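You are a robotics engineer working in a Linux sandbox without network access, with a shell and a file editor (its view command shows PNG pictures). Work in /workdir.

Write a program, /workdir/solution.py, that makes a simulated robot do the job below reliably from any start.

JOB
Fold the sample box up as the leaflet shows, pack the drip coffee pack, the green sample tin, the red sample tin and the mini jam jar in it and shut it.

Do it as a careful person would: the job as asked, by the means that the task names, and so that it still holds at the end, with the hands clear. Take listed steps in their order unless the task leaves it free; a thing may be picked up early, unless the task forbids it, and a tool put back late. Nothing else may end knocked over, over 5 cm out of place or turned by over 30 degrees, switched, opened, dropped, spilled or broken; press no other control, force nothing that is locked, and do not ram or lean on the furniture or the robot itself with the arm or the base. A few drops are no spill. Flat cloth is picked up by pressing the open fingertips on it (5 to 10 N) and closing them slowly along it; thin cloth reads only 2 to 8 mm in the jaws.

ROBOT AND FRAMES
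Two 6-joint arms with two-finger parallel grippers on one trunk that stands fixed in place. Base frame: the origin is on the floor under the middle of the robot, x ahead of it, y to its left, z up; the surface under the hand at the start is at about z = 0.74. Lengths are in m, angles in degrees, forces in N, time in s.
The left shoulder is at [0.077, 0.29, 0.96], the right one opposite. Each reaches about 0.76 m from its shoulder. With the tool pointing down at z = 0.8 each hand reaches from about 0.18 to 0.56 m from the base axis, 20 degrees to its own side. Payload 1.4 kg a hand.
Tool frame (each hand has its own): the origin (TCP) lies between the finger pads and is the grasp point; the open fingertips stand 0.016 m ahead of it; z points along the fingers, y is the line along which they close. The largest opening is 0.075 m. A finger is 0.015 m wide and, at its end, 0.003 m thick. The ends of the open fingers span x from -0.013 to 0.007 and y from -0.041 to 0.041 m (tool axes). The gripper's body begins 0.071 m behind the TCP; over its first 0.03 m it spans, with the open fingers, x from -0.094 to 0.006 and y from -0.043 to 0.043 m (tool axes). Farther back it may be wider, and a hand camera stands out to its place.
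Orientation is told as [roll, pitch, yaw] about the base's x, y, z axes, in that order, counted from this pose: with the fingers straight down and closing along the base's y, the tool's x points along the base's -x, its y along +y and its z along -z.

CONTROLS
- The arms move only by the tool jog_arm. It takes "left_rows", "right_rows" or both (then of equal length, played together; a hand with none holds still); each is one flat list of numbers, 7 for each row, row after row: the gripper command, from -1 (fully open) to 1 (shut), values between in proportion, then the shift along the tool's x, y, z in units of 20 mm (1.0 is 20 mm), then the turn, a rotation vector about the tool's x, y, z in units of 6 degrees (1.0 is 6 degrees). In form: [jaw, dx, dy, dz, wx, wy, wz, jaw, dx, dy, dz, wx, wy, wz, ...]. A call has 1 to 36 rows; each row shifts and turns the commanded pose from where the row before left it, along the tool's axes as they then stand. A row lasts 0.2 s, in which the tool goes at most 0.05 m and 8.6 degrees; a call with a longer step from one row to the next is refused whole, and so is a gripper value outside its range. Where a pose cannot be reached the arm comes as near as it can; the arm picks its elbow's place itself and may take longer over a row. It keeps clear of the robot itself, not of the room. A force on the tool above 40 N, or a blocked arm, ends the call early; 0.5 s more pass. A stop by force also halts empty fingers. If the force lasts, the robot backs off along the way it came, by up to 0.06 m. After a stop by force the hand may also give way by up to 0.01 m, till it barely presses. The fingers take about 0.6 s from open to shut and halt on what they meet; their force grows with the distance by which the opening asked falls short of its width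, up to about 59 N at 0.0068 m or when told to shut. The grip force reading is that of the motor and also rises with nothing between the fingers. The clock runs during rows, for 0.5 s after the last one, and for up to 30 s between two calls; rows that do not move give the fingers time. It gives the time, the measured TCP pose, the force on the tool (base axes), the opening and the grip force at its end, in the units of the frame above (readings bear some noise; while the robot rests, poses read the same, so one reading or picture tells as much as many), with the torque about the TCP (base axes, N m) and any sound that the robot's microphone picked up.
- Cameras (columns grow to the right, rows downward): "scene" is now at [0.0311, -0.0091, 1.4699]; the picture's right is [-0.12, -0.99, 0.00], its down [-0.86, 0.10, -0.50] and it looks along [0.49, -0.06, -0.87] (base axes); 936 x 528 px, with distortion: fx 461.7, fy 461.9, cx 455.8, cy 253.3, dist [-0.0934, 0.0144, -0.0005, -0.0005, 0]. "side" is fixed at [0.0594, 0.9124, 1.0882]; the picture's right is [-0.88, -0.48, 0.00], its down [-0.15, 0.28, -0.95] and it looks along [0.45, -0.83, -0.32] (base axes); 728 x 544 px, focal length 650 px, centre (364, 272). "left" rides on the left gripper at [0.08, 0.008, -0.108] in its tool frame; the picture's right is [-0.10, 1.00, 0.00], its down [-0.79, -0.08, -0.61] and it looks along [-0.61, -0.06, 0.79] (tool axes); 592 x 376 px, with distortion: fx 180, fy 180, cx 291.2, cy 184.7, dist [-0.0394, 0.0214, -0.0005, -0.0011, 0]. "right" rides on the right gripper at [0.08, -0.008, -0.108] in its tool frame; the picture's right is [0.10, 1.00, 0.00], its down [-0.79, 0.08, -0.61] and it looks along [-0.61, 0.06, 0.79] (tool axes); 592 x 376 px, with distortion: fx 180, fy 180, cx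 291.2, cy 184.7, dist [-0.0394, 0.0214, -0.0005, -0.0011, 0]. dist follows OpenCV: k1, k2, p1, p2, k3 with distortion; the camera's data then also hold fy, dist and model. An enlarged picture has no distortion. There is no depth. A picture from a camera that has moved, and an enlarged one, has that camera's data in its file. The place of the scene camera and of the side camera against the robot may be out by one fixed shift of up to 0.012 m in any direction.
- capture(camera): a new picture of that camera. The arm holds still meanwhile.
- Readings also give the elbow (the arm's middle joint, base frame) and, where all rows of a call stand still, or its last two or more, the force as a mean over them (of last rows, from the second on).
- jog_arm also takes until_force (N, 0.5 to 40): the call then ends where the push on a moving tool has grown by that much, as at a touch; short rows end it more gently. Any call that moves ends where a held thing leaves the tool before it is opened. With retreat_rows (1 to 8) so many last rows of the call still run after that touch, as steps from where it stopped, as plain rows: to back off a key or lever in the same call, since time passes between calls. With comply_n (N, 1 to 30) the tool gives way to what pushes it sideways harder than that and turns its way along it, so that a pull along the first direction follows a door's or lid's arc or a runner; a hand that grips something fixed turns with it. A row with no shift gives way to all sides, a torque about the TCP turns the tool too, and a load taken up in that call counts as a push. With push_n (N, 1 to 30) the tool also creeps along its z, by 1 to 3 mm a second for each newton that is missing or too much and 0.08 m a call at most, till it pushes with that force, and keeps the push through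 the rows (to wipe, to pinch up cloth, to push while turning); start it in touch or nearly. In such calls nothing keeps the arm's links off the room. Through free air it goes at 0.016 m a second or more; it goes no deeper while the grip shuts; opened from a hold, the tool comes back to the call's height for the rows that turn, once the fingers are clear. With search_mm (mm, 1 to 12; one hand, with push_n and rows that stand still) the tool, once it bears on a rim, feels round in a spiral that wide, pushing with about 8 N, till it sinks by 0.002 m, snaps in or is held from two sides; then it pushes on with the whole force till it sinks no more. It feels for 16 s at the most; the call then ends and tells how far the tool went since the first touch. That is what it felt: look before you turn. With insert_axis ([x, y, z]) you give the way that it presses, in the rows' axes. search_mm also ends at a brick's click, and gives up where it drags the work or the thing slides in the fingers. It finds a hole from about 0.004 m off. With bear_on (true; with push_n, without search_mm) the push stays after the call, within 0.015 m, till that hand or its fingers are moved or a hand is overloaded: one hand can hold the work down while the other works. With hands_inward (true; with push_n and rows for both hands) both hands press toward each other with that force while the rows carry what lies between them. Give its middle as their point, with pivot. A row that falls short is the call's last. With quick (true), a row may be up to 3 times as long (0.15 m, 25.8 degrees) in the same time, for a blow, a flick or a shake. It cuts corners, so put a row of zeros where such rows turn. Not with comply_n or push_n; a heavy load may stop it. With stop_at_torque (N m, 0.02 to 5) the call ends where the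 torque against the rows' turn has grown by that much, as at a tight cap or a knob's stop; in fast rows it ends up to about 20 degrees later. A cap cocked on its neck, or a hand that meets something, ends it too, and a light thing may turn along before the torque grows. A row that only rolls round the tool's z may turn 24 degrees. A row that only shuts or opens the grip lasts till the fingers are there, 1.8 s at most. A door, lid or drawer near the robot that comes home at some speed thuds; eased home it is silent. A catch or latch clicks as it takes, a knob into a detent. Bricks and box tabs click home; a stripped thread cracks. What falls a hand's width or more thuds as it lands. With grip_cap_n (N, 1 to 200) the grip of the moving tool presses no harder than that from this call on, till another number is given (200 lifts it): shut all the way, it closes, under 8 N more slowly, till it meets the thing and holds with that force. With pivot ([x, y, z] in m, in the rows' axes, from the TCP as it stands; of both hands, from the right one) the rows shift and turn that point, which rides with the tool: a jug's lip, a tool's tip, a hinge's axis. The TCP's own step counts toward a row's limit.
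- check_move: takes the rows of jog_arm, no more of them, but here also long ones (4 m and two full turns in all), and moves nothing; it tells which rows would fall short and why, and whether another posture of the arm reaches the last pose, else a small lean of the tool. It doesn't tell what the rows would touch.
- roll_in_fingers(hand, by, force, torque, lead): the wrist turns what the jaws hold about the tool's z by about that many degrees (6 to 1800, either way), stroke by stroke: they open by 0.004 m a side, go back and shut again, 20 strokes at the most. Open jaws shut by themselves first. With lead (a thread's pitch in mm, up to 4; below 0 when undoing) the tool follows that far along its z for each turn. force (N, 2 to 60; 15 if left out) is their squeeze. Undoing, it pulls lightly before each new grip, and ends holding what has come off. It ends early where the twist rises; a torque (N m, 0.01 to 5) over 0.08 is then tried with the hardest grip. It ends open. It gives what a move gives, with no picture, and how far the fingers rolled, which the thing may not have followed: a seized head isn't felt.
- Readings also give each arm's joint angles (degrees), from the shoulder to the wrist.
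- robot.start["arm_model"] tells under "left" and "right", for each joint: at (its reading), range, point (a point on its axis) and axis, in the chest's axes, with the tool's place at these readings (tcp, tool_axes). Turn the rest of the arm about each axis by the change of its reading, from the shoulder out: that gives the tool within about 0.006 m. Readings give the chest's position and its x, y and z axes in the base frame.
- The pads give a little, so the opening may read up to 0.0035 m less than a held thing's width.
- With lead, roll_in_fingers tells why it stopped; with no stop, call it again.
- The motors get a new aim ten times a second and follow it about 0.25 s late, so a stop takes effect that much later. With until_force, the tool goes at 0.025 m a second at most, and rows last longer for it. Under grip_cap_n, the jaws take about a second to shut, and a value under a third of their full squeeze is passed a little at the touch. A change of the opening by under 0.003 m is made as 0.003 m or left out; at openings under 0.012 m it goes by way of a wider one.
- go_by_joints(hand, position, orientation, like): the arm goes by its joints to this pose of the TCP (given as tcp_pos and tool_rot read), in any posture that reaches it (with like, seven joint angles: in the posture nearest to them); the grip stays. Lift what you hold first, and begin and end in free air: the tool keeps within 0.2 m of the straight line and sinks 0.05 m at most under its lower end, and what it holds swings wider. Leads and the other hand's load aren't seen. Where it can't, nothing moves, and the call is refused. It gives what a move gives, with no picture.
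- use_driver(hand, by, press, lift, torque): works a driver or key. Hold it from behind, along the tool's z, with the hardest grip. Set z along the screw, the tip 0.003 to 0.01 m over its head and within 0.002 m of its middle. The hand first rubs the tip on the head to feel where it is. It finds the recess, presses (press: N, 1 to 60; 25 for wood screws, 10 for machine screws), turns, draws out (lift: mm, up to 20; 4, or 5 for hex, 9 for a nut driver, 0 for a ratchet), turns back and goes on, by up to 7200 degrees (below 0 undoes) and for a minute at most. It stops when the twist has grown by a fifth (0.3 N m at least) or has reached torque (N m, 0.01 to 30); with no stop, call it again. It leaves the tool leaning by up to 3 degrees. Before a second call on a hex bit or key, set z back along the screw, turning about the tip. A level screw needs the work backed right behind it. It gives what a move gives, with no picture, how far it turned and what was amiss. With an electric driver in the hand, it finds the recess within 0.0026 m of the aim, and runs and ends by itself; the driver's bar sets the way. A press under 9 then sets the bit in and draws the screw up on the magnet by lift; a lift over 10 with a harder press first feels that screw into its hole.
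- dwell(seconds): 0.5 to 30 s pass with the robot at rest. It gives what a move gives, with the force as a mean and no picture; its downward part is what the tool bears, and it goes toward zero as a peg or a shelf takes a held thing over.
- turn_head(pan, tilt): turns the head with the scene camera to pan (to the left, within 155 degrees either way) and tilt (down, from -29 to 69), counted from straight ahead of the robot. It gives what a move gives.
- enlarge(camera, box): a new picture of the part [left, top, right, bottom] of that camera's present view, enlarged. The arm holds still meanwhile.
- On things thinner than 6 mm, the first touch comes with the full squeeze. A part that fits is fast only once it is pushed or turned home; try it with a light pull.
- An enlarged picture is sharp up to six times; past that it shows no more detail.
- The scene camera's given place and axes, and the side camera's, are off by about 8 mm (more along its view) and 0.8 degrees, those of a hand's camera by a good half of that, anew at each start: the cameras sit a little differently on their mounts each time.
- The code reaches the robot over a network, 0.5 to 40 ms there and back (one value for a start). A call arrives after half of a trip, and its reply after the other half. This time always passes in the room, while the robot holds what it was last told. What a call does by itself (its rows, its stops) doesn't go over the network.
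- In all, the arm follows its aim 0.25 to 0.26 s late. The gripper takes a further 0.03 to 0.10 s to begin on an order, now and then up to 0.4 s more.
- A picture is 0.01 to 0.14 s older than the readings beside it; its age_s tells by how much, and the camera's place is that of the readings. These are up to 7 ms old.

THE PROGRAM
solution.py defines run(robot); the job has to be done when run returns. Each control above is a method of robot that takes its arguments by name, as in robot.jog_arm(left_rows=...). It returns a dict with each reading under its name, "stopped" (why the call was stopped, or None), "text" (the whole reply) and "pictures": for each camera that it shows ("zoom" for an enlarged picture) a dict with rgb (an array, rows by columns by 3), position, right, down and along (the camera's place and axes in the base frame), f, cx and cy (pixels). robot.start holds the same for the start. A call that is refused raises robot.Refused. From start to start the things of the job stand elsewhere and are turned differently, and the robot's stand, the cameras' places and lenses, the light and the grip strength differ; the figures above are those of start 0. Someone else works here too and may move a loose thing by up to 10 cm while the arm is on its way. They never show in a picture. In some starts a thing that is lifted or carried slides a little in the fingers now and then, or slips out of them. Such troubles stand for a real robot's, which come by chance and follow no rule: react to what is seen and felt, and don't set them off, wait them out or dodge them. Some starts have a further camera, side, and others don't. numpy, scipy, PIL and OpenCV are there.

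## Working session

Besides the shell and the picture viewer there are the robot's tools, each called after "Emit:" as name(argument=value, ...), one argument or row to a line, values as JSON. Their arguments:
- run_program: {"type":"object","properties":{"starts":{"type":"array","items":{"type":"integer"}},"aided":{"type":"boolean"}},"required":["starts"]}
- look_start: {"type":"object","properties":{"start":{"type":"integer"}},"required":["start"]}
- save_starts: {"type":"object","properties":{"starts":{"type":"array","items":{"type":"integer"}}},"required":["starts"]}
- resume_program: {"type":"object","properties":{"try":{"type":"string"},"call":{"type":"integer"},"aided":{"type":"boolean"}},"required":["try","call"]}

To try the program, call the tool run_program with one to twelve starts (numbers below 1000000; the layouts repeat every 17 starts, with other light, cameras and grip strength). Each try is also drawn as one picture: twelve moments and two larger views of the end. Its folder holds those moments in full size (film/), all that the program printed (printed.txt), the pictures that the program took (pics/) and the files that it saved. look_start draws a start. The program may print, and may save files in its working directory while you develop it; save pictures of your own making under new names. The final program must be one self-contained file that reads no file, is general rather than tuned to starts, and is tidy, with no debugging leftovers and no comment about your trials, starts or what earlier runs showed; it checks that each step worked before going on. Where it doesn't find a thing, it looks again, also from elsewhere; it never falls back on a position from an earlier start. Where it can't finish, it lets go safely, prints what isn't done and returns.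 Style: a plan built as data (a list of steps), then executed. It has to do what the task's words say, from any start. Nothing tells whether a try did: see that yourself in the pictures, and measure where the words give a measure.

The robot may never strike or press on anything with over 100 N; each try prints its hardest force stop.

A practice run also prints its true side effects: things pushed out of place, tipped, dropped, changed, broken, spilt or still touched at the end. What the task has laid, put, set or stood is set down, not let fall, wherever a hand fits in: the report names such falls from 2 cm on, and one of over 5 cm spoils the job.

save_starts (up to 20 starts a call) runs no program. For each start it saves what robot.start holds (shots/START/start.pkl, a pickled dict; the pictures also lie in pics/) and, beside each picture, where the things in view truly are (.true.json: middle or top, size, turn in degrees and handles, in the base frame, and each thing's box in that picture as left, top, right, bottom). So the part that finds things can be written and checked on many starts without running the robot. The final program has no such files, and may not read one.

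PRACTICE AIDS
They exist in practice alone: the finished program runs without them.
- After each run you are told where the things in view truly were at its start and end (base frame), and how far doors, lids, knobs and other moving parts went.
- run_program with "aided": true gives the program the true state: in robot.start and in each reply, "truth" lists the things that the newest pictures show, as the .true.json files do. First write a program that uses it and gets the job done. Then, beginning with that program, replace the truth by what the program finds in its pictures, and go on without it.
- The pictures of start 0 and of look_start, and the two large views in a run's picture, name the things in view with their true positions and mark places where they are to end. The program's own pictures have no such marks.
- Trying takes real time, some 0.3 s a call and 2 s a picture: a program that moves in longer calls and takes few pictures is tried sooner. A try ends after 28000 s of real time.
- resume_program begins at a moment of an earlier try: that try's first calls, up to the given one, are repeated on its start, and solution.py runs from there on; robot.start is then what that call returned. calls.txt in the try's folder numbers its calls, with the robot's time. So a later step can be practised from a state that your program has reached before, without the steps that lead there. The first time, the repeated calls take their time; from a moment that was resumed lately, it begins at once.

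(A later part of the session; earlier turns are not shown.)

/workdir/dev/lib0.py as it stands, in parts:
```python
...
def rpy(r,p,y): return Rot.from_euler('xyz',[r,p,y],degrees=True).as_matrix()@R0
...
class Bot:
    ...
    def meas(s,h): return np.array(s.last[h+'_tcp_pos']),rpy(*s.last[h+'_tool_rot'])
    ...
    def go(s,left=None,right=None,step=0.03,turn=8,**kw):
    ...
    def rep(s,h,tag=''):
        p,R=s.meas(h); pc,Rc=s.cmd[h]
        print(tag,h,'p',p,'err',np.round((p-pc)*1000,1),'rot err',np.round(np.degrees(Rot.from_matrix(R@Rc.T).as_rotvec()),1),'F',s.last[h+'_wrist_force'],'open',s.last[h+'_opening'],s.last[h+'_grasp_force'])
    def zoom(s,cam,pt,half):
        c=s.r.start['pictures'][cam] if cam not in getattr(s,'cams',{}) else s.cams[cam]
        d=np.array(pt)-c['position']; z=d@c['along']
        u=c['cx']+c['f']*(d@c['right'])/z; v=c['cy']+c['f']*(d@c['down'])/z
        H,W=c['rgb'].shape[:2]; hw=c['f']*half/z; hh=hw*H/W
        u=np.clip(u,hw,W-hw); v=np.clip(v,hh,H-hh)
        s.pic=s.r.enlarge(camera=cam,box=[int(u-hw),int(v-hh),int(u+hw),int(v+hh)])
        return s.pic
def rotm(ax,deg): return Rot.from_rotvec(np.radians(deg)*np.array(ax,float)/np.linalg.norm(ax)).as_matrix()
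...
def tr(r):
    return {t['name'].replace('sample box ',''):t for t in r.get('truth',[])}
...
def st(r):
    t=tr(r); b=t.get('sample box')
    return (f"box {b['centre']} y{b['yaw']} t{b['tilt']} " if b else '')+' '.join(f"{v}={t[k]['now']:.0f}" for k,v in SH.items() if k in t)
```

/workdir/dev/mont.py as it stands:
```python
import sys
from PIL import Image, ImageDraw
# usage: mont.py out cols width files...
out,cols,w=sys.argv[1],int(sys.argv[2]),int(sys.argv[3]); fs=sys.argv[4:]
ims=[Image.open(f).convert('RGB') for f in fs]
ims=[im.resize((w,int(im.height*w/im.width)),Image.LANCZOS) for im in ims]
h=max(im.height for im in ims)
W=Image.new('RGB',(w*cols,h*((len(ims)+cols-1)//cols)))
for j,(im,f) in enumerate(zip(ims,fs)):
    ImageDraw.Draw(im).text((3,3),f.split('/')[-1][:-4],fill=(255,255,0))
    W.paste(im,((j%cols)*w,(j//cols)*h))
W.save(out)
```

View /workdir/m.png

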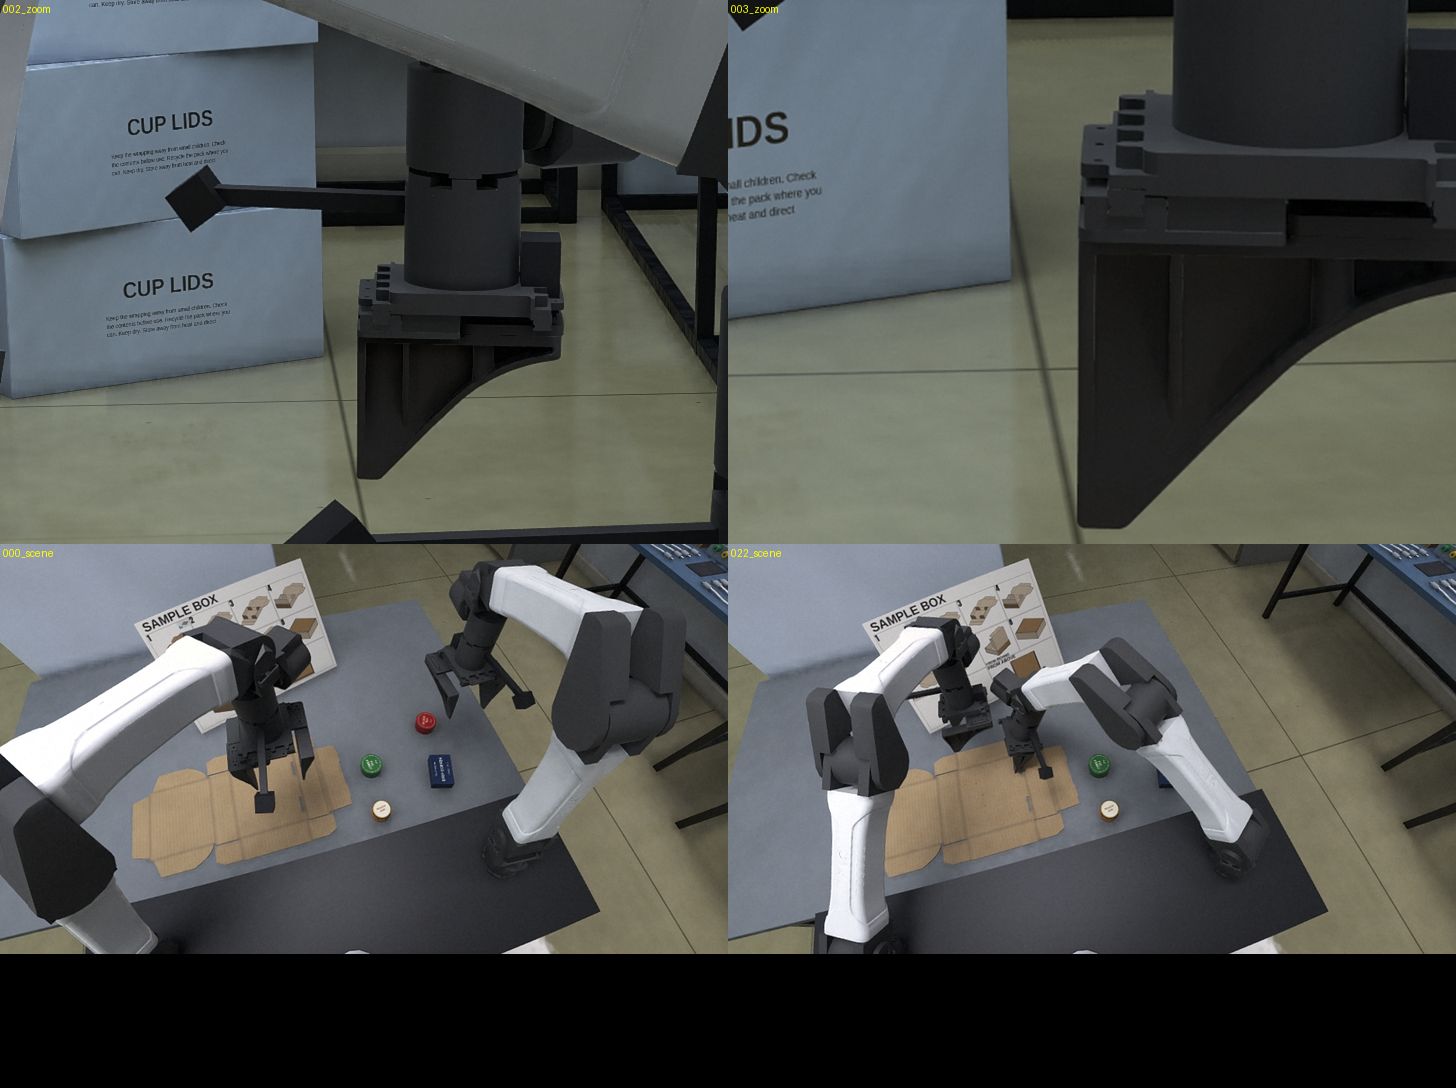

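```bash
cd /workdir; cat > dev/top.py <<'E'
import numpy as np,cv2,pickle,json
def proj(c,P):
    d=np.asarray(P,float)-c['position']; z=d@np.array(c['along']); x=d@np.array(c['right'])/z; y=d@np.array(c['down'])/z
    if 'dist' in c:
        k1,k2,p1,p2,k3=c['dist']; r=x*x+y*y; g=1+k1*r+k2*r*r+k3*r**3
        x,y=x*g+2*p1*x*y+p2*(r+2*x*x), y*g+p1*(r+2*y*y)+2*p2*x*y
    return np.stack([c['cx']+c['f']*x,c['cy']+c.get('fy',c['f'])*y],-1)
def top(c,z=0.74,x=(0.0,0.95),y=(-0.6,0.8),res=0.003):
    X,Y=np.meshgrid(np.arange(x[1],x[0],-res),np.arange(y[1],y[0],-res),indexing='ij')
    uv=proj(c,np.stack([X,Y,0*X+z],-1)).astype(np.float32)
    im=cv2.remap(c['rgb'],uv[...,0],uv[...,1],cv2.INTER_LINEAR)
    return im
def load(path):
    c=json.load(open(path+'.json')); c={k:(np.array(v) if isinstance(v,list) else v) for k,v in c.items()}
    c['rgb']=cv2.imread(path+'.png')[...,::-1].copy(); return c
if __name__=='__main__':
    ims=[]
    for i in range(17):
        c=pickle.load(open(f'shots/{i}/start.pkl','rb'))['pictures']['scene']
        im=top(c).copy()
        for x in np.arange(0,0.95,0.1): cv2.line(im,(0,int((0.95-x)/0.003)),(999,int((0.95-x)/0.003)),(255,255,0) if abs(x-0.5)<.01 else (0,160,200),1)
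        for y in np.arange(-0.6,0.8,0.1): cv2.line(im,(int((0.8-y)/0.003),0),(int((0.8-y)/0.003),999),(255,255,0) if abs(y)<.01 else (0,160,200),1)
        cv2.putText(im,str(i),(5,25),0,0.9,(255,0,0),2); ims.append(im)
    ims+=[0*im]*3
    cv2.imwrite('m.png',np.vstack([np.hstack(ims[k*4:k*4+4]) for k in range(5)])[...,::-1])
E
python3 dev/top.py
```

```text
(no output)
```

View /workdir/m.png

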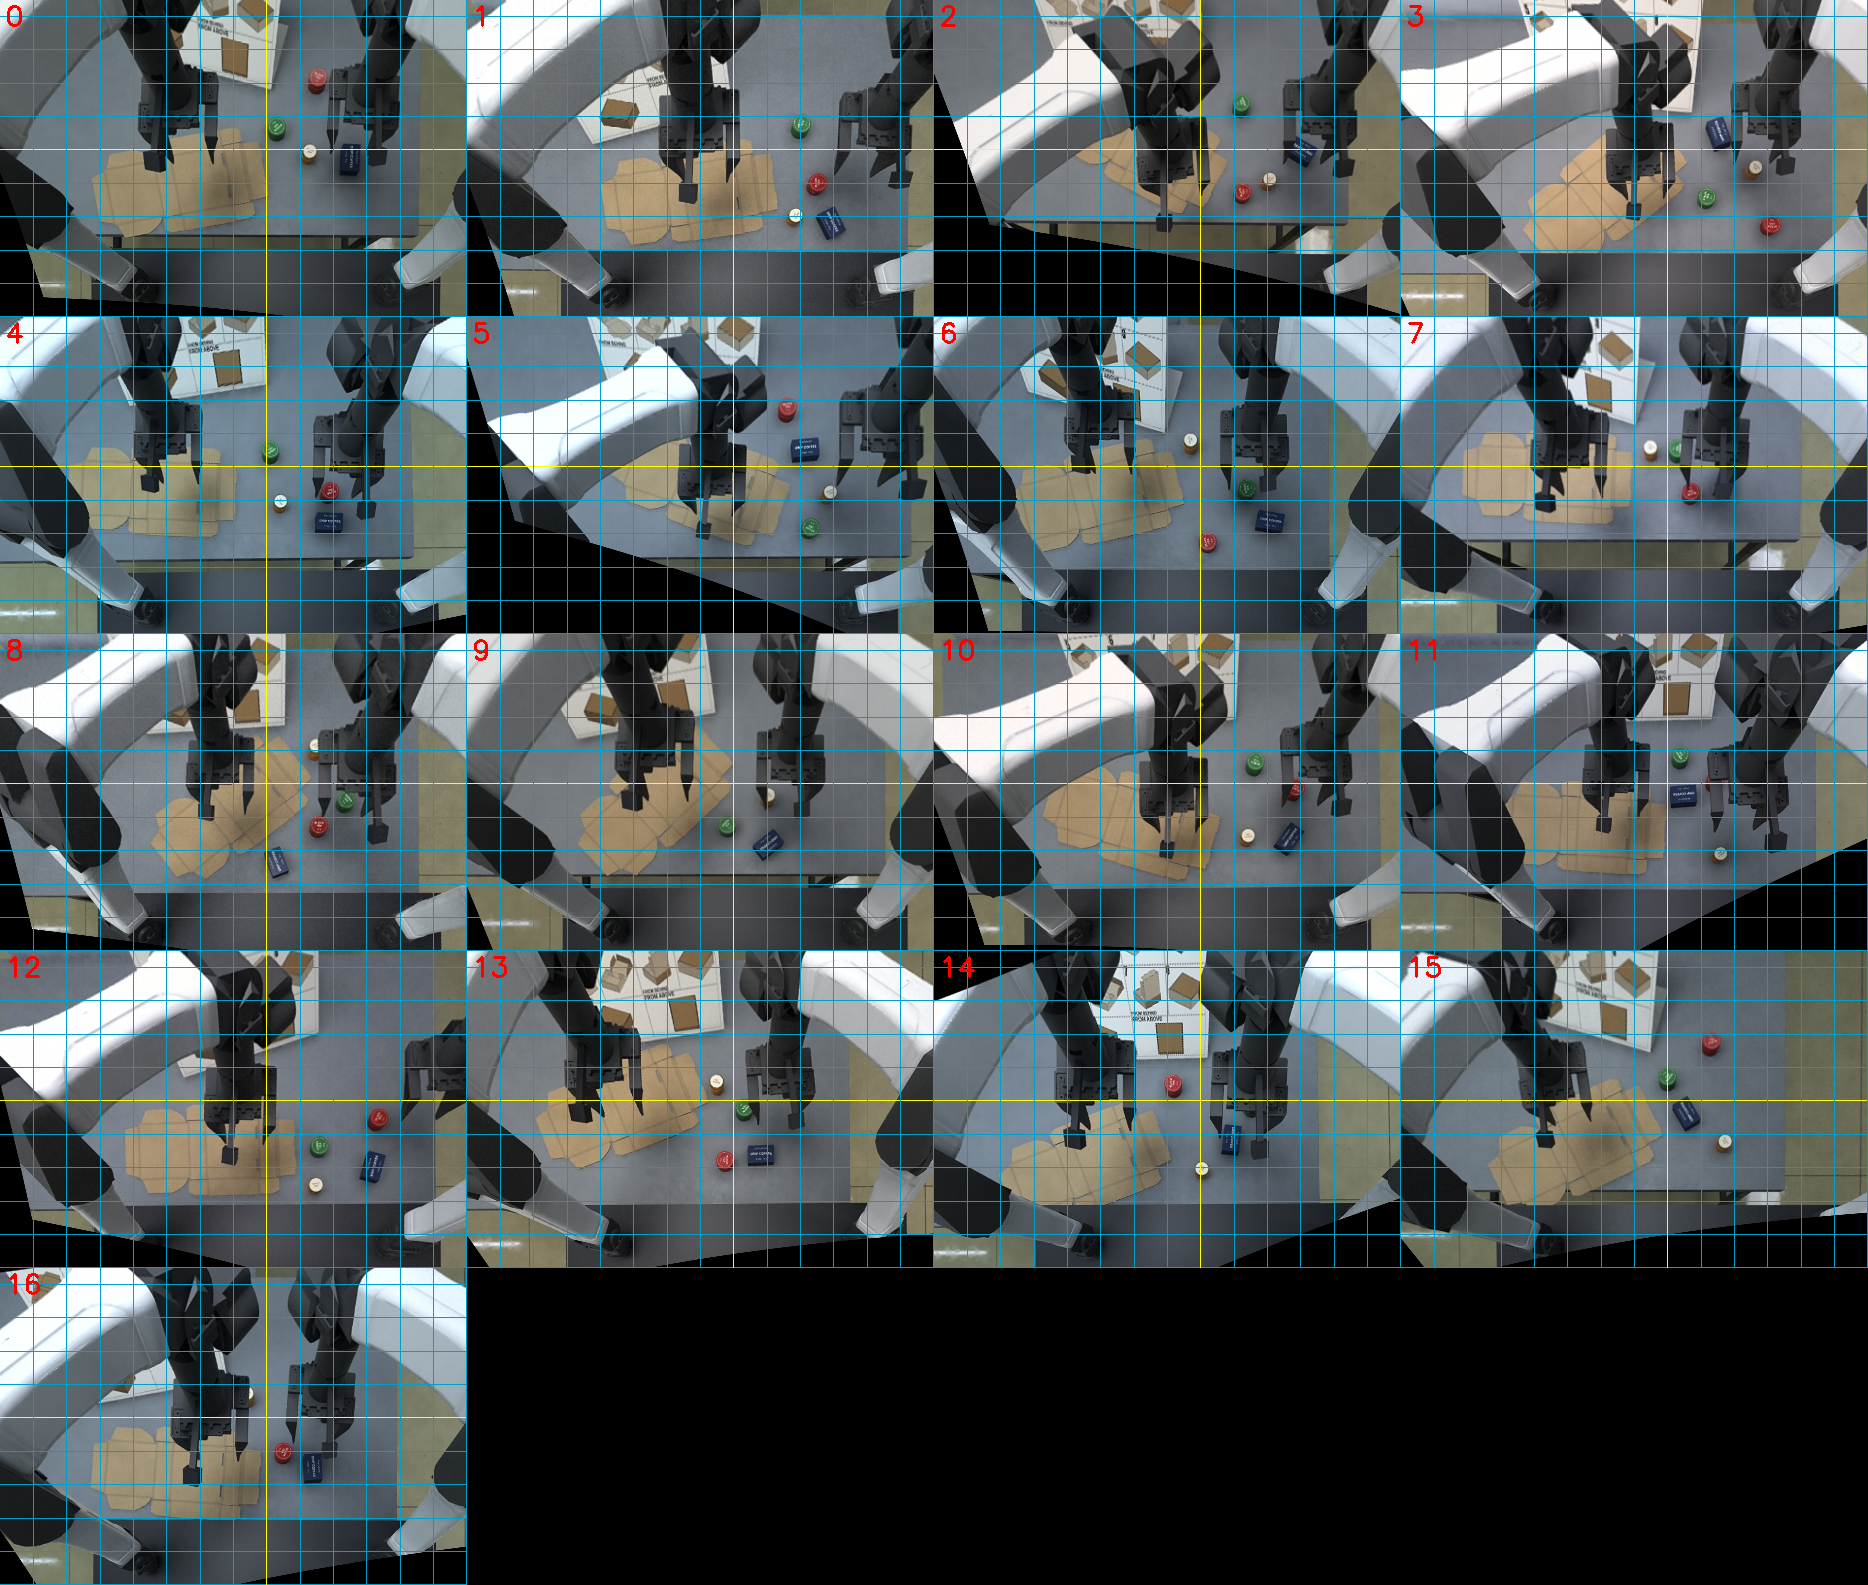

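```bash
cd /workdir; cat dev/lib0.py - > solution.py <<'E'
def run(robot):
    b=Bot(robot); print(st(robot.start))
    t=tr(robot.start)['sample box']; c=np.array(t['centre']); c[2]=0.74; Rb=rotm([0,0,1],t['yaw'])
    W=lambda x,y,z: c+Rb@np.array([x,y,z])
    Rl=Rb@rotm([1,0,0],-35)@rpy(0,0,0)
    tip=np.array([0,0,0.016])
    def at(x,y,z): return W(x,y,z)-Rl@tip
    b.go(left=[(at(0,0.34,0.15),Rl,1)])
    Rr=rotm([1,0,0],40)@Rb@rpy(0,0,0)
    b.go(right=[(W(0.0,0.21,0.08)-Rr@tip,Rr,1),(W(0.0,0.21,-0.02)-Rr@tip,Rr,1)]); b.rep('right')
    b.go(left=[(at(0,0.335,0.02),Rl,1)]); b.rep('left'); print(b.last['left_joint angles'])
    for z in (0.005,0.0,-0.005,-0.01):
        b.go(left=[(at(0,0.335,z),Rl),(None,None,None,3)]); b.rep('left',z)
    robot.capture(camera='scene')
    robot.capture(camera='left'); 
    b.zoom('side',W(0,0.3,0.01),0.08)
    for x,z in [(0.325,-0.005),(0.32,-0.005),(0.315,-0.005),(0.31,-0.005),(0.305,-0.005),(0.305,0),(0.305,0.005),(0.304,0.01),(0.302,0.02),(0.296,0.028),(0.285,0.03),(0.275,0.03),(0.265,0.03),(0.275,0.03),(0.29,0.03),(0.31,0.03),(0.33,0.03)]:
        b.go(left=[(at(0,x,z),Rl),(None,None,None,3)],step=0.005); b.rep('left',(x,z)); print('     ',st(b.last))
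        if z in(0.005,0.02,0.028): b.zoom('side',W(0,0.3,0.01),0.08)
E
```

```text
(no output)
```

Emit:
run_program(
  starts=[12],
  aided=true,
)

```text
start 12: the program ran to its end; ended at 44 s after 30 calls; force stops 0; side effects: none; picture: runs/005_start12/film.png
truly, at the start (base frame, m): sample box middle [0.353, 0.104, 0.741], turned 1.0 degrees; drip coffee pack middle [0.291, -0.306, 0.754], turned -16.0 degrees; sample box inside top [0.353, 0.105, 0.743], turned 1.0 degrees; sample tin middle [0.35, -0.15, 0.754], turned 6.0 degrees; sample tin middle [0.428, -0.322, 0.754], turned -27.0 degrees; mini jam jar middle [0.236, -0.138, 0.757], turned -81.0 degrees; sample box left front ear middle [0.244, -0.004, 0.741], turned to -0.0 degrees (shut 90.0, open 0.0); sample box left side middle [0.242, 0.101, 0.741], turned to 0.0 degrees (shut 90.0, open 0.0); sample box front wall middle [0.356, -0.001, 0.741], turned to -0.0 degrees (shut 90.0, open 0.0); sample box wall top middle [0.356, -0.029, 0.741], turned to -0.0 degrees (shut 90.0, open 0.0); sample box inner wall middle [0.357, -0.057, 0.741], turned to -0.0 degrees (shut 90.0, open 0.0); sample box left back ear middle [0.24, 0.205, 0.741], turned to 0.0 degrees (shut 90.0, open 0.0); sample box back wall middle [0.351, 0.208, 0.741], turned to -0.0 degrees (shut 90.0, open 0.0); sample box right front ear middle [0.467, 0.001, 0.741], turned to -0.0 degrees (shut 90.0, open 0.0); sample box right side middle [0.465, 0.106, 0.741], turned to 0.0 degrees (shut 90.0, open 0.0); sample box right back ear middle [0.463, 0.21, 0.741], turned to 0.0 degrees (shut 90.0, open 0.0)
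truly, at the end (base frame, m): sample box middle [0.353, 0.09, 0.742], turned 1.0 degrees; drip coffee pack middle [0.291, -0.306, 0.754], turned -16.0 degrees; sample box inside top [0.353, 0.092, 0.743], turned 1.0 degrees; sample tin middle [0.35, -0.15, 0.754], turned 6.0 degrees; sample tin middle [0.428, -0.322, 0.754], turned -27.0 degrees; mini jam jar middle [0.236, -0.138, 0.757], turned -81.0 degrees; sample box lid flap middle [0.35, 0.388, 0.741], turned to -0.0 degrees (shut 90.0, open 0.0); sample box lid middle [0.351, 0.293, 0.741], turned to 0.0 degrees (shut 90.0, open 0.0); sample box back wall middle [0.352, 0.194, 0.741], turned to 0.0 degrees (shut 90.0, open 0.0); sample box right lid wing middle [0.452, 0.297, 0.741], turned to 0.0 degrees (shut 90.0, open 0.0); sample box left lid wing middle [0.249, 0.295, 0.741], turned to 0.0 degrees (shut 90.0, open 0.0); sample box right back ear middle [0.463, 0.195, 0.742], turned to 0.0 degrees (shut 90.0, open 0.0); sample box left back ear middle [0.24, 0.192, 0.742], turned to 0.0 degrees (shut 90.0, open 0.0); sample box right side middle [0.465, 0.091, 0.742], turned to -0.0 degrees (shut 90.0, open 0.0); sample box left side middle [0.241, 0.089, 0.742], turned to -0.0 degrees (shut 90.0, open 0.0); sample box front wall middle [0.354, -0.014, 0.742], turned to -0.0 degrees (shut 90.0, open 0.0)
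truly, parts that move: sample box left front ear turns from 90 (shut) to 0 (open) degrees: -0 at the start, -0 to -0 on the way, -0 at the end; sample box left side turns from 90 (shut) to 0 (open) degrees: 0 at the start, 0 to 0 on the way, -0 at the end; sample box front wall turns from 90 (shut) to 0 (open) degrees: -0 at the start, -0 to -0 on the way, -0 at the end; sample box wall top turns from 90 (shut) to 0 (open) degrees: -0 at the start, -0 to -0 on the way, -0 at the end; sample box inner wall turns from 90 (shut) to 0 (open) degrees: -0 at the start, -0 to -0 on the way, -0 at the end; sample box left back ear turns from 90 (shut) to 0 (open) degrees: 0 at the start, 0 to 0 on the way, 0 at the end; sample box back wall turns from 90 (shut) to 0 (open) degrees: -0 at the start, -0 to -0 on the way, 0 at the end; sample box right front ear turns from 90 (shut) to 0 (open) degrees: -0 at the start, -0 to -0 on the way, -0 at the end
-0.4] F [1.1, 2.1, 1.5] open 0.0 44.1
      box [0.353, 0.092, 0.742] y1.0 t0 L=-0 R=-0 LBe=0 RBe=0 F=-0 B=-0 Lid=0 Fl=-0 LW=0 RW=0
(0.305, 0.005) left p [0.3477 0.4216 0.756 ] err [ 0.2  3.5 -2.1] rot err [ 0.7 -0.2 -0.3] F [0.0, 0.7, -0.5] open 0.0 44.0
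      box [0.353, 0.09, 0.742] y1.0 t0 L=-0 R=-0 LBe=0 RBe=0 F=-0 B=0 Lid=0 Fl=-0 LW=0 RW=0
(0.304, 0.01) left p [0.3465 0.4191 0.7599] err [-1.   2.  -3.2] rot err [ 0.2  0.1 -0.2] F [0.2, 1.5, -1.3] open 0.0 44.2
      box [0.353, 0.09, 0.742] y1.0 t0 L=-0 R=-0 LBe=0 RBe=0 F=-0 B=0 Lid=0 Fl=-0 LW=0 RW=0
(0.302, 0.02) left p [0.3476 0.4162 0.77  ] err [ 0.   1.1 -3.1] rot err [ 0.1 -0.1 -0.1] F [0.8, 0.6, -0.9] open 0.0 43.8
      box [0.353, 0.09, 0.742] y1.0 t0 L=-0 R=-0 LBe=0 RBe=0 F=-0 B=0 Lid=0 Fl=-0 LW=0 RW=0
(0.296, 0.028) left p [0.3467 0.4098 0.7777] err [-1.   0.7 -3.4] rot err [ 0.  -0.  -0.1] F [0.8, 1.3, -0.5] open 0.0 43.8
      box [0.353, 0.09, 0.742] y1.0 t0 L=-0 R=-0 LBe=0 RBe=0 F=-0 B=0 Lid=0 Fl=-0 LW=0 RW=0
(0.285, 0.03) left p [0.3467 0.3989 0.7809] err [-1.2  0.8 -2.2] rot err [-0.1  0.2 -0.1] F [1.4, 1.7, -0.6] open 0.0 44.2
      box [0.353, 0.09, 0.742] y1.0 t0 L=-0 R=-0 LBe=0 RBe=0 F=-0 B=0 Lid=0 Fl=-0 LW=0 RW=0
(0.275, 0.03) left p [0.3471 0.3894 0.7814] err [-0.9  1.3 -1.7] rot err [-0.1  0.2 -0.1] F [0.5, 1.2, -0.2] open 0.0 43.6
      box [0.353, 0.09, 0.742] y1.0 t0 L=-0 R=-0 LBe=0 RBe=0 F=-0 B=0 Lid=0 Fl=-0 LW=0 RW=0
(0.265, 0.03) left p [0.3469 0.3793 0.7813] err [-1.3  1.2 -1.8] rot err [-0.1  0.2 -0.1] F [1.7, 1.9, -0.8] open 0.0 43.9
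      box [0.353, 0.09, 0.742] y1.0 t0 L=-0 R=-0 LBe=0 RBe=0 F=-0 B=0 Lid=0 Fl=-0 LW=0 RW=0
(0.275, 0.03) left p [0.3494 0.3874 0.7837] err [ 1.4 -0.7  0.6] rot err [ 0.  -0.5  0. ] F [-1.8, -0.8, 0.3] open 0.0 44.2
      box [0.353, 0.09, 0.742] y1.0 t0 L=-0 R=-0 LBe=0 RBe=0 F=-0 B=0 Lid=0 Fl=-0 LW=0 RW=0
(0.29, 0.03) left p [0.3483 0.4014 0.7846] err [ 0.5 -1.7  1.5] rot err [ 0.  -0.5  0.1] F [-0.5, -1.5, 0.2] open 0.0 44.0
      box [0.353, 0.09, 0.742] y1.0 t0 L=-0 R=-0 LBe=0 RBe=0 F=-0 B=0 Lid=0 Fl=-0 LW=0 RW=0
(0.31, 0.03) left p [0.3487 0.4215 0.7829] err [ 1.3 -1.6 -0.2] rot err [ 0.  -0.5  0. ] F [-1.3, -0.9, 1.3] open 0.0 44.7
      box [0.353, 0.09, 0.742] y1.0 t0 L=-0 R=-0 LBe=0 RBe=0 F=-0 B=0 Lid=0 Fl=-0 LW=0 RW=0
(0.33, 0.03) left p [0.3486 0.4417 0.7837] err [ 1.5 -1.4  0.6] rot err [ 0.  -0.5  0.1] F [-1.0, -1.0, 0.4] open 0.0 44.1
      box [0.353, 0.09, 0.742] y1.0 t0 L=-0 R=-0 LBe=0 RBe=0 F=-0 B=0 Lid=0 Fl=-0 LW=0 RW=0
```

```bash
cd /workdir; head -22 runs/005_start12/printed.txt | cut -c1-180; python3 dev/mont.py m.png 3 600 runs/005_start12/pics/0*_zoom.png  $(ls runs/005_start12/pics/0*_scene.png runs/005_start12/pics/0*_left.png | grep -v 000_)
```

```text
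box [0.353, 0.104, 0.741] y1.0 t0 L=0 R=0 LFe=-0 RFe=-0 LBe=0 RBe=0 F=-0 T=-0 I=-0 B=-0
   !! {'right hand out of reach, approached as far as the arm can': 'row 21 (row 21: the arm is stretched; short by 0.012 m and 1.0 degrees)'}
 right p [0.349  0.2602 0.8322] err [0. 0. 0.] rot err [0. 0. 0.] F [0.6, -0.3, 0.8] open 0.0 40.5
 left p [0.3472 0.4507 0.7746] err [0.2 2.6 1.5] rot err [ 0.4 -0.4 -0.2] F [-0.3, 0.7, 1.2] open 0.0 44.0
[-36.8, 52.3, 0.0, 85.5, 64.0, 62.4, -41.5]
0.005 left p [0.3468 0.4499 0.7589] err [-0.2  1.8  0.8] rot err [ 0.3 -0.3 -0.1] F [-0.5, -0.5, 0.3] open 0.0 44.0
0.0 left p [0.3472 0.4497 0.7548] err [0.2 1.6 1.7] rot err [ 0.3 -0.3 -0.2] F [-0.6, 0.2, 0.5] open 0.0 44.0
-0.005 left p [0.3472 0.4496 0.7536] err [0.2 1.5 5.5] rot err [ 0.3 -0.3 -0.1] F [-1.4, 0.7, 2.4] open 0.0 43.9
-0.01 left p [0.3471 0.4498 0.7533] err [ 0.1  1.7 10.2] rot err [ 0.2 -0.1 -0.1] F [-2.0, -1.1, 4.1] open 0.0 44.4
(0.325, -0.005) left p [0.3473 0.4484 0.7538] err [ 0.1 10.3  5.7] rot err [ 0.9 -0.4  0.5] F [1.5, 4.4, 2.5] open 0.0 44.5
      box [0.353, 0.104, 0.741] y1.0 t0 L=0 R=0 LBe=0 RBe=0 F=-0 B=-0 Lid=0 Fl=0 LW=0 RW=0
(0.32, -0.005) left p [0.349  0.4446 0.7539] err [ 1.7 11.5  5.8] rot err [ 1.5 -0.7  0.1] F [2.1, 5.2, 3.6] open 0.0 44.4
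      box [0.353, 0.104, 0.741] y1.0 t0 L=0 R=0 LBe=0 RBe=0 F=-0 B=-0 Lid=0 Fl=0 LW=0 RW=0
(0.315, -0.005) left p [0.35   0.4416 0.7541] err [ 2.7 13.5  6. ] rot err [ 1.8 -1.1  0.1] F [1.6, 4.9, 3.6] open 0.0 44.6
      box [0.353, 0.104, 0.741] y1.0 t0 L=0 R=0 LBe=0 RBe=0 F=-0 B=-0 Lid=0 Fl=0 LW=0 RW=0
(0.31, -0.005) left p [0.3512 0.4371 0.7539] err [ 3.8 14.   5.8] rot err [ 1.9 -1.4  0.2] F [1.0, 5.3, 4.6] open 0.0 44.1
      box [0.353, 0.104, 0.741] y1.0 t0 L=0 R=0 LBe=0 RBe=0 F=-0 B=-0 Lid=0 Fl=0 LW=0 RW=0
(0.305, -0.005) left p [0.3519 0.4327 0.754 ] err [ 4.4 14.6  5.9] rot err [ 2.1 -1.5  0.1] F [1.4, 5.5, 3.7] open 0.0 44.8
      box [0.353, 0.101, 0.742] y1.0 t0 L=-0 R=-0 LBe=-0 RBe=-0 F=0 B=-0 Lid=0 Fl=-0 LW=0 RW=0
(0.305, 0) left p [0.3491 0.4245 0.754 ] err [1.6 6.4 0.9] rot err [ 1.2 -0.8 -0.4] F [1.1, 2.1, 1.5] open 0.0 44.1
      box [0.353, 0.092, 0.742] y1.0 t0 L=-0 R=-0 LBe=0 RBe=0 F=-0 B=-0 Lid=0 Fl=-0 LW=0 RW=0
(0.305, 0.005) left p [0.3477 0.4216 0.756 ] err [ 0.2  3.5 -2.1] rot err [ 0.7 -0.2 -0.3] F [0.0, 0.7, -0.5] open 0.0 44.0
```

View /workdir/m.png

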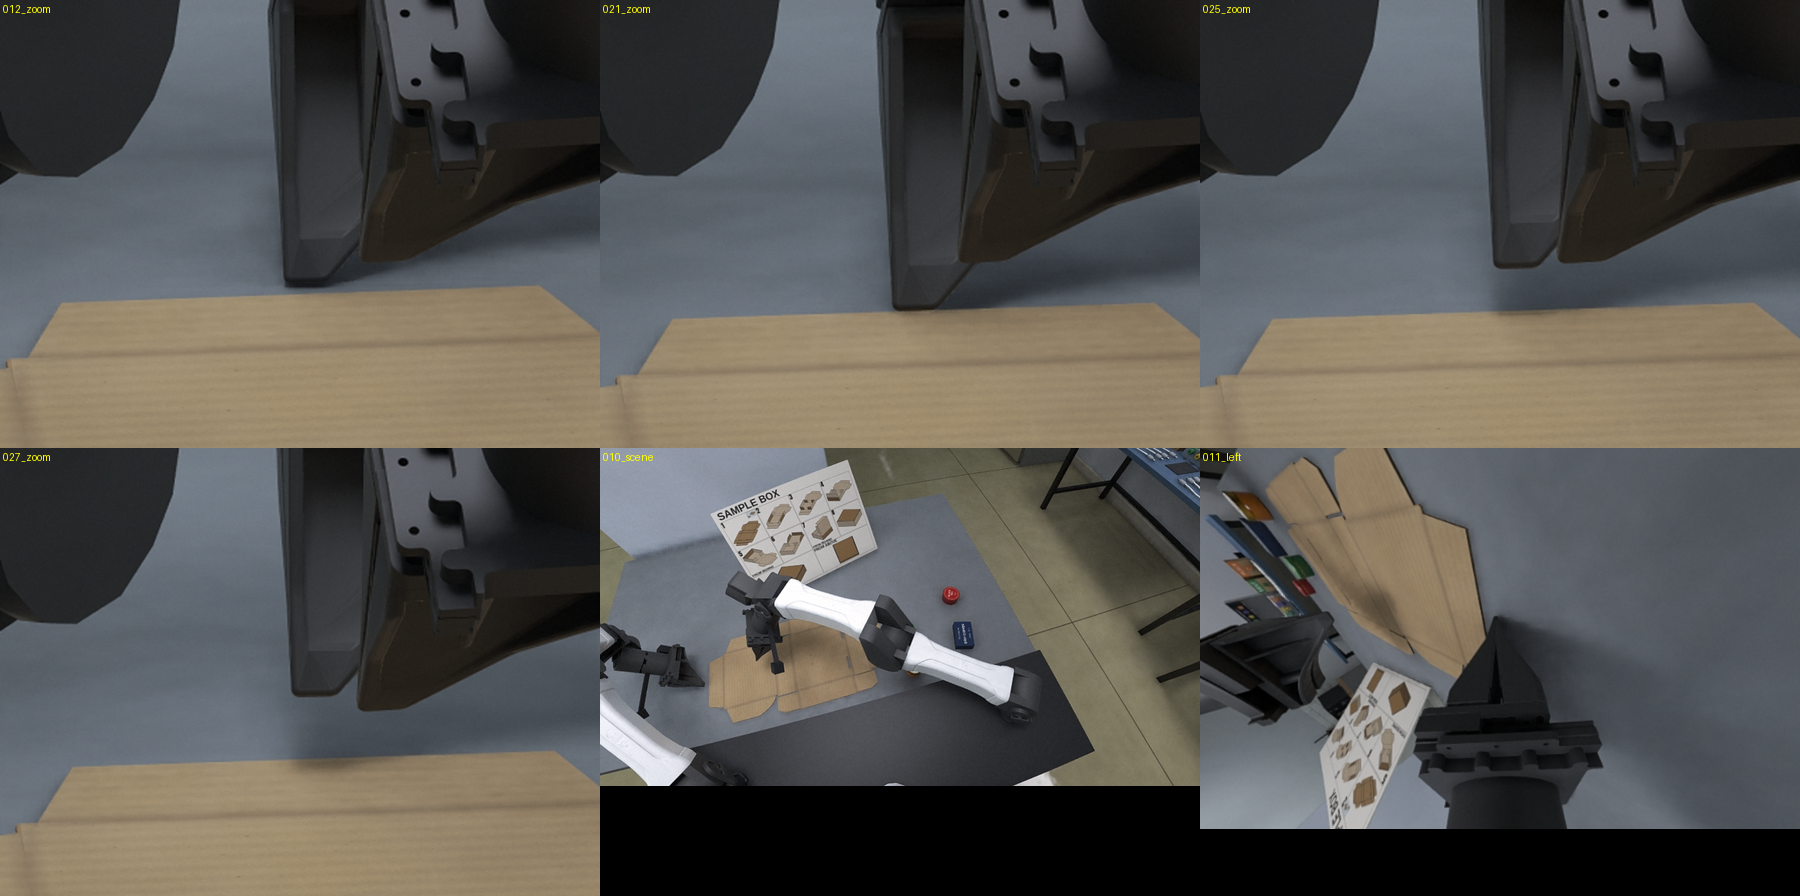

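```bash
cd /workdir; cat >> dev/lib0.py <<'E'
import builtins
_log=open('log.txt','w')
def print(*a,**k): builtins.print(*a,**k,file=_log,flush=True)
E
cat dev/lib0.py - > solution.py <<'E'
def run(robot):
    b=Bot(robot); print(st(robot.start))
    t=tr(robot.start)['sample box']; c=np.array(t['centre']); c[2]=0.74; Rb=rotm([0,0,1],t['yaw'])
    W=lambda x,y,z: c+Rb@np.array([x,y,z])
    tip=np.array([0,0,0.016])
    Rl=Rb@rotm([1,0,0],-35)@rpy(0,0,0)
    Rr=Rb@rotm([1,0,0],40)@rpy(0,0,0)
    def at(x,y,z): return W(x,y,z)-Rr@tip
    b.go(left=[(W(0,-0.1,0.08)-Rl@tip,Rl,1),(W(0,-0.1,-0.025)-Rl@tip,Rl,1)],right=[(at(0,-0.2,0.12),Rr,1)]); b.rep('left')
    b.go(right=[(at(0,-0.197,0.02),Rr,1)]); b.rep('right'); print(b.last['right_joint angles'])
    for z in (0.005,0.0,-0.005):
        b.go(right=[(at(0,-0.197,z),Rr),(None,None,None,3)]); b.rep('right',z)
    robot.capture(camera='right'); 
    b.zoom('side',W(0,-0.17,0.01),0.08)
    for x,z in [(-0.19,-0.003),(-0.18,-0.003),(-0.17,-0.003),(-0.165,-0.003),(-0.165,0),(-0.165,0.005),(-0.164,0.01),(-0.162,0.02),(-0.156,0.03),(-0.145,0.035),(-0.135,0.035),(-0.125,0.035),(-0.135,0.035),(-0.15,0.035),(-0.17,0.035),(-0.19,0.035)]:
        b.go(right=[(at(0,x,z),Rr),(None,None,None,3)],step=0.005); b.rep('right',(x,z)); print('     ',st(b.last))
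        if z in(0.005,0.02,0.03): b.zoom('side',W(0,-0.17,0.01),0.08)
E
```

```text
(no output)
```

Emit:
run_program(
  starts=[4],
  aided=true,
)

```text
start 4: the program ran to its end; ended at 34 s after 26 calls; force stops 0; side effects: sb box front is still touched; picture: runs/006_start4/film.png
truly, at the start (base frame, m): sample box middle [0.436, 0.275, 0.741], turned -3.0 degrees; drip coffee pack middle [0.329, -0.187, 0.754], turned -93.0 degrees; sample box inside top [0.436, 0.277, 0.743], turned -3.0 degrees; sample tin middle [0.542, -0.016, 0.754], turned 124.0 degrees; sample tin middle [0.418, -0.19, 0.754], turned 106.0 degrees; mini jam jar middle [0.386, -0.043, 0.757], turned 43.0 degrees; sample box left front ear middle [0.32, 0.176, 0.741], turned to -0.0 degrees (shut 90.0, open 0.0); sample box front wall middle [0.431, 0.171, 0.741], turned to -0.0 degrees (shut 90.0, open 0.0); sample box left side middle [0.325, 0.281, 0.741], turned to 0.0 degrees (shut 90.0, open 0.0); sample box wall top middle [0.43, 0.143, 0.741], turned to -0.0 degrees (shut 90.0, open 0.0); sample box inner wall middle [0.428, 0.115, 0.741], turned to 0.0 degrees (shut 90.0, open 0.0); sample box left back ear middle [0.33, 0.385, 0.741], turned to 0.0 degrees (shut 90.0, open 0.0); sample box right front ear middle [0.542, 0.165, 0.741], turned to -0.0 degrees (shut 90.0, open 0.0); sample box back wall middle [0.441, 0.38, 0.741], turned to -0.0 degrees (shut 90.0, open 0.0); sample box right side middle [0.548, 0.27, 0.741], turned to 0.0 degrees (shut 90.0, open 0.0); sample box right back ear middle [0.553, 0.374, 0.741], turned to 0.0 degrees (shut 90.0, open 0.0)
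truly, at the end (base frame, m): sample box middle [0.436, 0.274, 0.742], turned -3.0 degrees; drip coffee pack middle [0.329, -0.187, 0.754], turned -93.0 degrees; sample box inside top [0.436, 0.276, 0.743], turned -3.0 degrees; sample tin middle [0.542, -0.016, 0.754], turned 124.0 degrees; sample tin middle [0.418, -0.19, 0.754], turned 106.0 degrees; mini jam jar middle [0.386, -0.043, 0.757], turned 43.0 degrees; sample box front wall middle [0.431, 0.17, 0.741], turned to -0.0 degrees (shut 90.0, open 0.0); sample box wall top middle [0.43, 0.141, 0.741], turned to 0.0 degrees (shut 90.0, open 0.0); sample box inner wall middle [0.429, 0.113, 0.742], turned to -0.0 degrees (shut 90.0, open 0.0); sample box right front ear middle [0.543, 0.164, 0.742], turned to 0.0 degrees (shut 90.0, open 0.0); sample box left front ear middle [0.32, 0.174, 0.742], turned to 0.0 degrees (shut 90.0, open 0.0); sample box right side middle [0.547, 0.269, 0.742], turned to 0.0 degrees (shut 90.0, open 0.0); sample box left side middle [0.324, 0.279, 0.742], turned to 0.0 degrees (shut 90.0, open 0.0); sample box back wall middle [0.441, 0.378, 0.742], turned to -0.0 degrees (shut 90.0, open 0.0); sample box right back ear middle [0.552, 0.372, 0.742], turned to -0.0 degrees (shut 90.0, open 0.0); sample box left back ear middle [0.329, 0.383, 0.742], turned to -0.0 degrees (shut 90.0, open 0.0)
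truly, parts that move: sample box left front ear turns from 90 (shut) to 0 (open) degrees: -0 at the start, -0 to -0 on the way, 0 at the end; sample box front wall turns from 90 (shut) to 0 (open) degrees: -0 at the start, -0 to -0 on the way, -0 at the end; sample box left side turns from 90 (shut) to 0 (open) degrees: 0 at the start, 0 to 0 on the way, 0 at the end; sample box wall top turns from 90 (shut) to 0 (open) degrees: -0 at the start, -0 to -0 on the way, 0 at the end; sample box inner wall turns from 90 (shut) to 0 (open) degrees: 0 at the start, 0 to 0 on the way, -0 at the end; sample box left back ear turns from 90 (shut) to 0 (open) degrees: 0 at the start, 0 to 0 on the way, -0 at the end; sample box right front ear turns from 90 (shut) to 0 (open) degrees: -0 at the start, -0 to -0 on the way, 0 at the end; sample box back wall turns from 90 (shut) to 0 (open) degrees: -0 at the start, -0 to -0 on the way, -0 at the end
```

```bash
cd /workdir; d=$(ls -d runs/* | tail -1); ls $d; cat $d/log.txt $d/*/log.txt 2>/dev/null| cut -c1-180;  python3 dev/mont.py m.png 3 600 $d/pics/0*_zoom.png  $(ls $d/pics/0*_right.png | grep -v 000_)
```

```text
calls.txt
film
film.png
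log.txt
pics
printed.txt
solution.py
box [0.436, 0.275, 0.741] y-3.0 t0 L=0 R=0 LFe=-0 RFe=-0 LBe=0 RBe=0 F=-0 T=-0 I=0 B=-0
 left p [0.4315 0.181  0.7563] err [ 0.3 -3.3 28.2] rot err [-2.4  0.4  0.7] F [-3.6, 3.8, 11.8] open 0.0 43.6
 right p [0.429  0.0668 0.776 ] err [ 3.8 -1.2  3.7] rot err [-0.2 -0.4 -0.1] F [0.5, -0.3, 1.3] open 0.0 37.8
[32.5, 55.6, 0.0, 81.5, 16.8, 58.9, 42.8]
0.005 right p [0.4274 0.0672 0.7601] err [ 2.2 -0.8  2.8] rot err [-0.4 -0.2 -0. ] F [-1.1, -0.2, -0.3] open 0.0 38.0
0.0 right p [0.4283 0.0681 0.7563] err [3.1 0.1 4. ] rot err [-0.1 -0.5 -0.1] F [-0.2, -0.5, 0.8] open 0.0 38.1
-0.005 right p [0.4277 0.0677 0.7507] err [ 2.5 -0.3  3.4] rot err [-0.2 -0.4 -0.1] F [0.2, -0.2, 0.1] open 0.0 37.8
(-0.19, -0.003) right p [0.4258 0.0736 0.7511] err [ 0.3 -1.4  1.8] rot err [-0.1 -0.2  0.1] F [-1.7, -1.4, 1.1] open 0.0 37.8
      box [0.436, 0.274, 0.742] y-3.0 t0 L=0 R=0 LFe=0 RFe=0 LBe=-0 RBe=-0 F=-0 T=0 I=-0 B=-0
(-0.18, -0.003) right p [0.4263 0.0846 0.7524] err [ 0.3 -0.4  3.1] rot err [ 0.2 -0.2  0.2] F [-1.9, -0.9, 0.4] open 0.0 37.6
      box [0.436, 0.274, 0.742] y-3.0 t0 L=0 R=0 LFe=0 RFe=0 LBe=-0 RBe=-0 F=-0 T=0 I=-0 B=-0
(-0.17, -0.003) right p [0.4268 0.0952 0.7526] err [0.2 0.2 3.3] rot err [ 0.3 -0.2  0.3] F [-1.0, -1.7, 1.6] open 0.0 37.7
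      box [0.436, 0.274, 0.742] y-3.0 t0 L=0 R=0 LFe=0 RFe=0 LBe=-0 RBe=-0 F=-0 T=0 I=-0 B=-0
(-0.165, -0.003) right p [0.4268 0.0991 0.7525] err [-0.  -0.9  3.2] rot err [ 0.3 -0.2  0.3] F [-2.0, -0.3, 1.0] open 0.0 37.9
      box [0.436, 0.274, 0.742] y-3.0 t0 L=0 R=0 LFe=0 RFe=0 LBe=-0 RBe=-0 F=-0 T=0 I=-0 B=-0
(-0.165, 0) right p [0.4261 0.0989 0.7524] err [-0.7 -1.1  0.1] rot err [ 0.1 -0.1  0.3] F [-0.3, 0.5, 0.1] open 0.0 37.7
      box [0.436, 0.274, 0.742] y-3.0 t0 L=0 R=0 LFe=0 RFe=0 LBe=-0 RBe=-0 F=-0 T=0 I=-0 B=-0
(-0.165, 0.005) right p [0.4246 0.0975 0.7528] err [-2.2 -2.5 -4.5] rot err [-0.3  0.5  0.3] F [0.9, 0.7, -0.8] open 0.0 38.0
      box [0.436, 0.274, 0.742] y-3.0 t0 L=0 R=0 LFe=0 RFe=0 LBe=-0 RBe=-0 F=-0 T=0 I=-0 B=-0
(-0.164, 0.01) right p [0.4254 0.0989 0.7578] err [-1.5 -2.1 -4.5] rot err [-0.2  0.4  0.3] F [0.9, 0.6, -0.5] open 0.0 38.0
      box [0.436, 0.274, 0.742] y-3.0 t0 L=0 R=0 LFe=0 RFe=0 LBe=-0 RBe=-0 F=-0 T=0 I=-0 B=-0
(-0.162, 0.02) right p [0.4263 0.1014 0.7676] err [-0.7 -1.6 -4.7] rot err [-0.2  0.4  0.3] F [0.0, -0.2, -1.0] open 0.0 37.8
      box [0.436, 0.274, 0.742] y-3.0 t0 L=0 R=0 LFe=0 RFe=0 LBe=-0 RBe=-0 F=-0 T=0 I=-0 B=-0
(-0.156, 0.03) right p [0.4264 0.1069 0.7782] err [-0.9 -2.  -4.1] rot err [-0.2  0.4  0.2] F [0.4, -0.7, -0.7] open 0.0 38.0
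      box [0.436, 0.274, 0.742] y-3.0 t0 L=0 R=0 LFe=0 RFe=0 LBe=-0 RBe=-0 F=-0 T=0 I=-0 B=-0
(-0.145, 0.035) right p [0.4286 0.1199 0.7903] err [ 0.7 -0.   3. ] rot err [ 0.2 -0.2  0.2] F [-1.0, -1.4, -0.1] open 0.0 38.2
      box [0.436, 0.274, 0.742] y-3.0 t0 L=0 R=0 LFe=0 RFe=0 LBe=-0 RBe=-0 F=-0 T=0 I=-0 B=-0
(-0.135, 0.035) right p [0.4291 0.1293 0.7905] err [ 0.7 -0.6  3.2] rot err [ 0.3 -0.2  0.2] F [-1.3, -1.3, -0.4] open 0.0 38.5
      box [0.436, 0.274, 0.742] y-3.0 t0 L=0 R=0 LFe=0 RFe=0 LBe=-0 RBe=-0 F=-0 T=0 I=-0 B=-0
(-0.125, 0.035) right p [0.4291 0.1387 0.7913] err [ 0.2 -1.2  4. ] rot err [ 0.2 -0.2  0.3] F [-0.9, -1.5, 1.4] open 0.0 37.6
      box [0.436, 0.274, 0.742] y-3.0 t0 L=0 R=0 LFe=0 RFe=0 LBe=-0 RBe=-0 F=-0 T=0 I=-0 B=-0
(-0.135, 0.035) right p [0.4257 0.1304 0.7829] err [-2.7  0.5 -4.4] rot err [-0.6  0.6  0.1] F [1.3, 1.8, 0.5] open 0.0 37.2
      box [0.436, 0.274, 0.742] y-3.0 t0 L=0 R=0 LFe=0 RFe=0 LBe=-0 RBe=-0 F=-0 T=0 I=-0 B=-0
(-0.15, 0.035) right p [0.4268 0.115  0.7835] err [-0.8  0.1 -3.8] rot err [-0.6  0.3  0. ] F [1.2, 1.9, -0.7] open 0.0 37.8
      box [0.436, 0.274, 0.742] y-3.0 t0 L=0 R=0 LFe=0 RFe=0 LBe=-0 RBe=-0 F=-0 T=0 I=-0 B=-0
(-0.17, 0.035) right p [0.4255 0.0943 0.7836] err [-1.1 -0.7 -3.7] rot err [-0.6  0.2 -0.1] F [1.7, 1.4, -1.1] open 0.0 38.2
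      box [0.436, 0.274, 0.742] y-3.0 t0 L=0 R=0 LFe=0 RFe=0 LBe=-0 RBe=-0 F=-0 T=0 I=-0 B=-0
(-0.19, 0.035) right p [0.4243 0.0752 0.7836] err [-1.2  0.2 -3.7] rot err [-0.5  0.3 -0.2] F [1.5, 1.2, -1.7] open 0.0 37.9
      box [0.436, 0.274, 0.742] y-3.0 t0 L=0 R=0 LFe=0 RFe=0 LBe=-0 RBe=-0 F=-0 T=0 I=-0 B=-0
```

```bash
cd /workdir; cat dev/lib0.py - > solution.py <<'E'
def run(robot):
    b=Bot(robot); print(st(robot.start))
    t=tr(robot.start)['sample box']; c=np.array(t['centre']); c[2]=0.74; Rb=rotm([0,0,1],t['yaw'])
    W=lambda x,y,z: c+Rb@np.array([x,y,z])
    tip=np.array([0,0,0.016])
    Rl=Rb@rotm([1,0,0],-35)@rpy(0,0,0)
    Rr=Rb@rotm([1,0,0],40)@rpy(0,0,0)
    dz=0
    def at(x,y,z): return W(x,y,z+dz)-Rr@tip
    def now():
        p,R=b.meas('right'); return np.round(1000*(Rb.T@(p+R@tip-c)-[0,0,dz]),1)
    b.go(left=[(W(0,-0.1,0.08)-Rl@tip,Rl,1),(W(0,-0.1,-0.025)-Rl@tip,Rl,1)],right=[(at(0,-0.2,0.12),Rr,1)]); b.rep('left')
    b.go(right=[(at(0,-0.195,0.02),Rr,1),(at(0,-0.195,-0.018),Rr,1)]); b.rep('right'); dz=now()[2]/1000; print(dz)
    robot.capture(camera='right'); 
    for x,z in [(-0.195,-0.007),(-0.18,-0.007),(-0.17,-0.007),(-0.16,-0.007),(-0.16,-0.002),(-0.16,0.003),(-0.16,0.008),(-0.16,0.015),(-0.156,0.025),(-0.15,0.035),(-0.14,0.04),(-0.13,0.04),(-0.12,0.04),(-0.135,0.035),(-0.15,0.035),(-0.17,0.035),(-0.19,0.035)]:
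        b.go(right=[(at(0,x,z),Rr),(None,None,None,3)],step=0.005); print((x,z),now(),b.last['right_wrist_force'],st(b.last))
        if z in(-0.002,0.015,0.04): robot.enlarge(camera='right',box=[220,120,380,220])
E
cat > dev/last.sh <<'E'
d=$(ls -d /workdir/runs/* | tail -1); echo $d; cat $d/log.txt | cut -c1-${1:-200}
E
```

```text
(no output)
```

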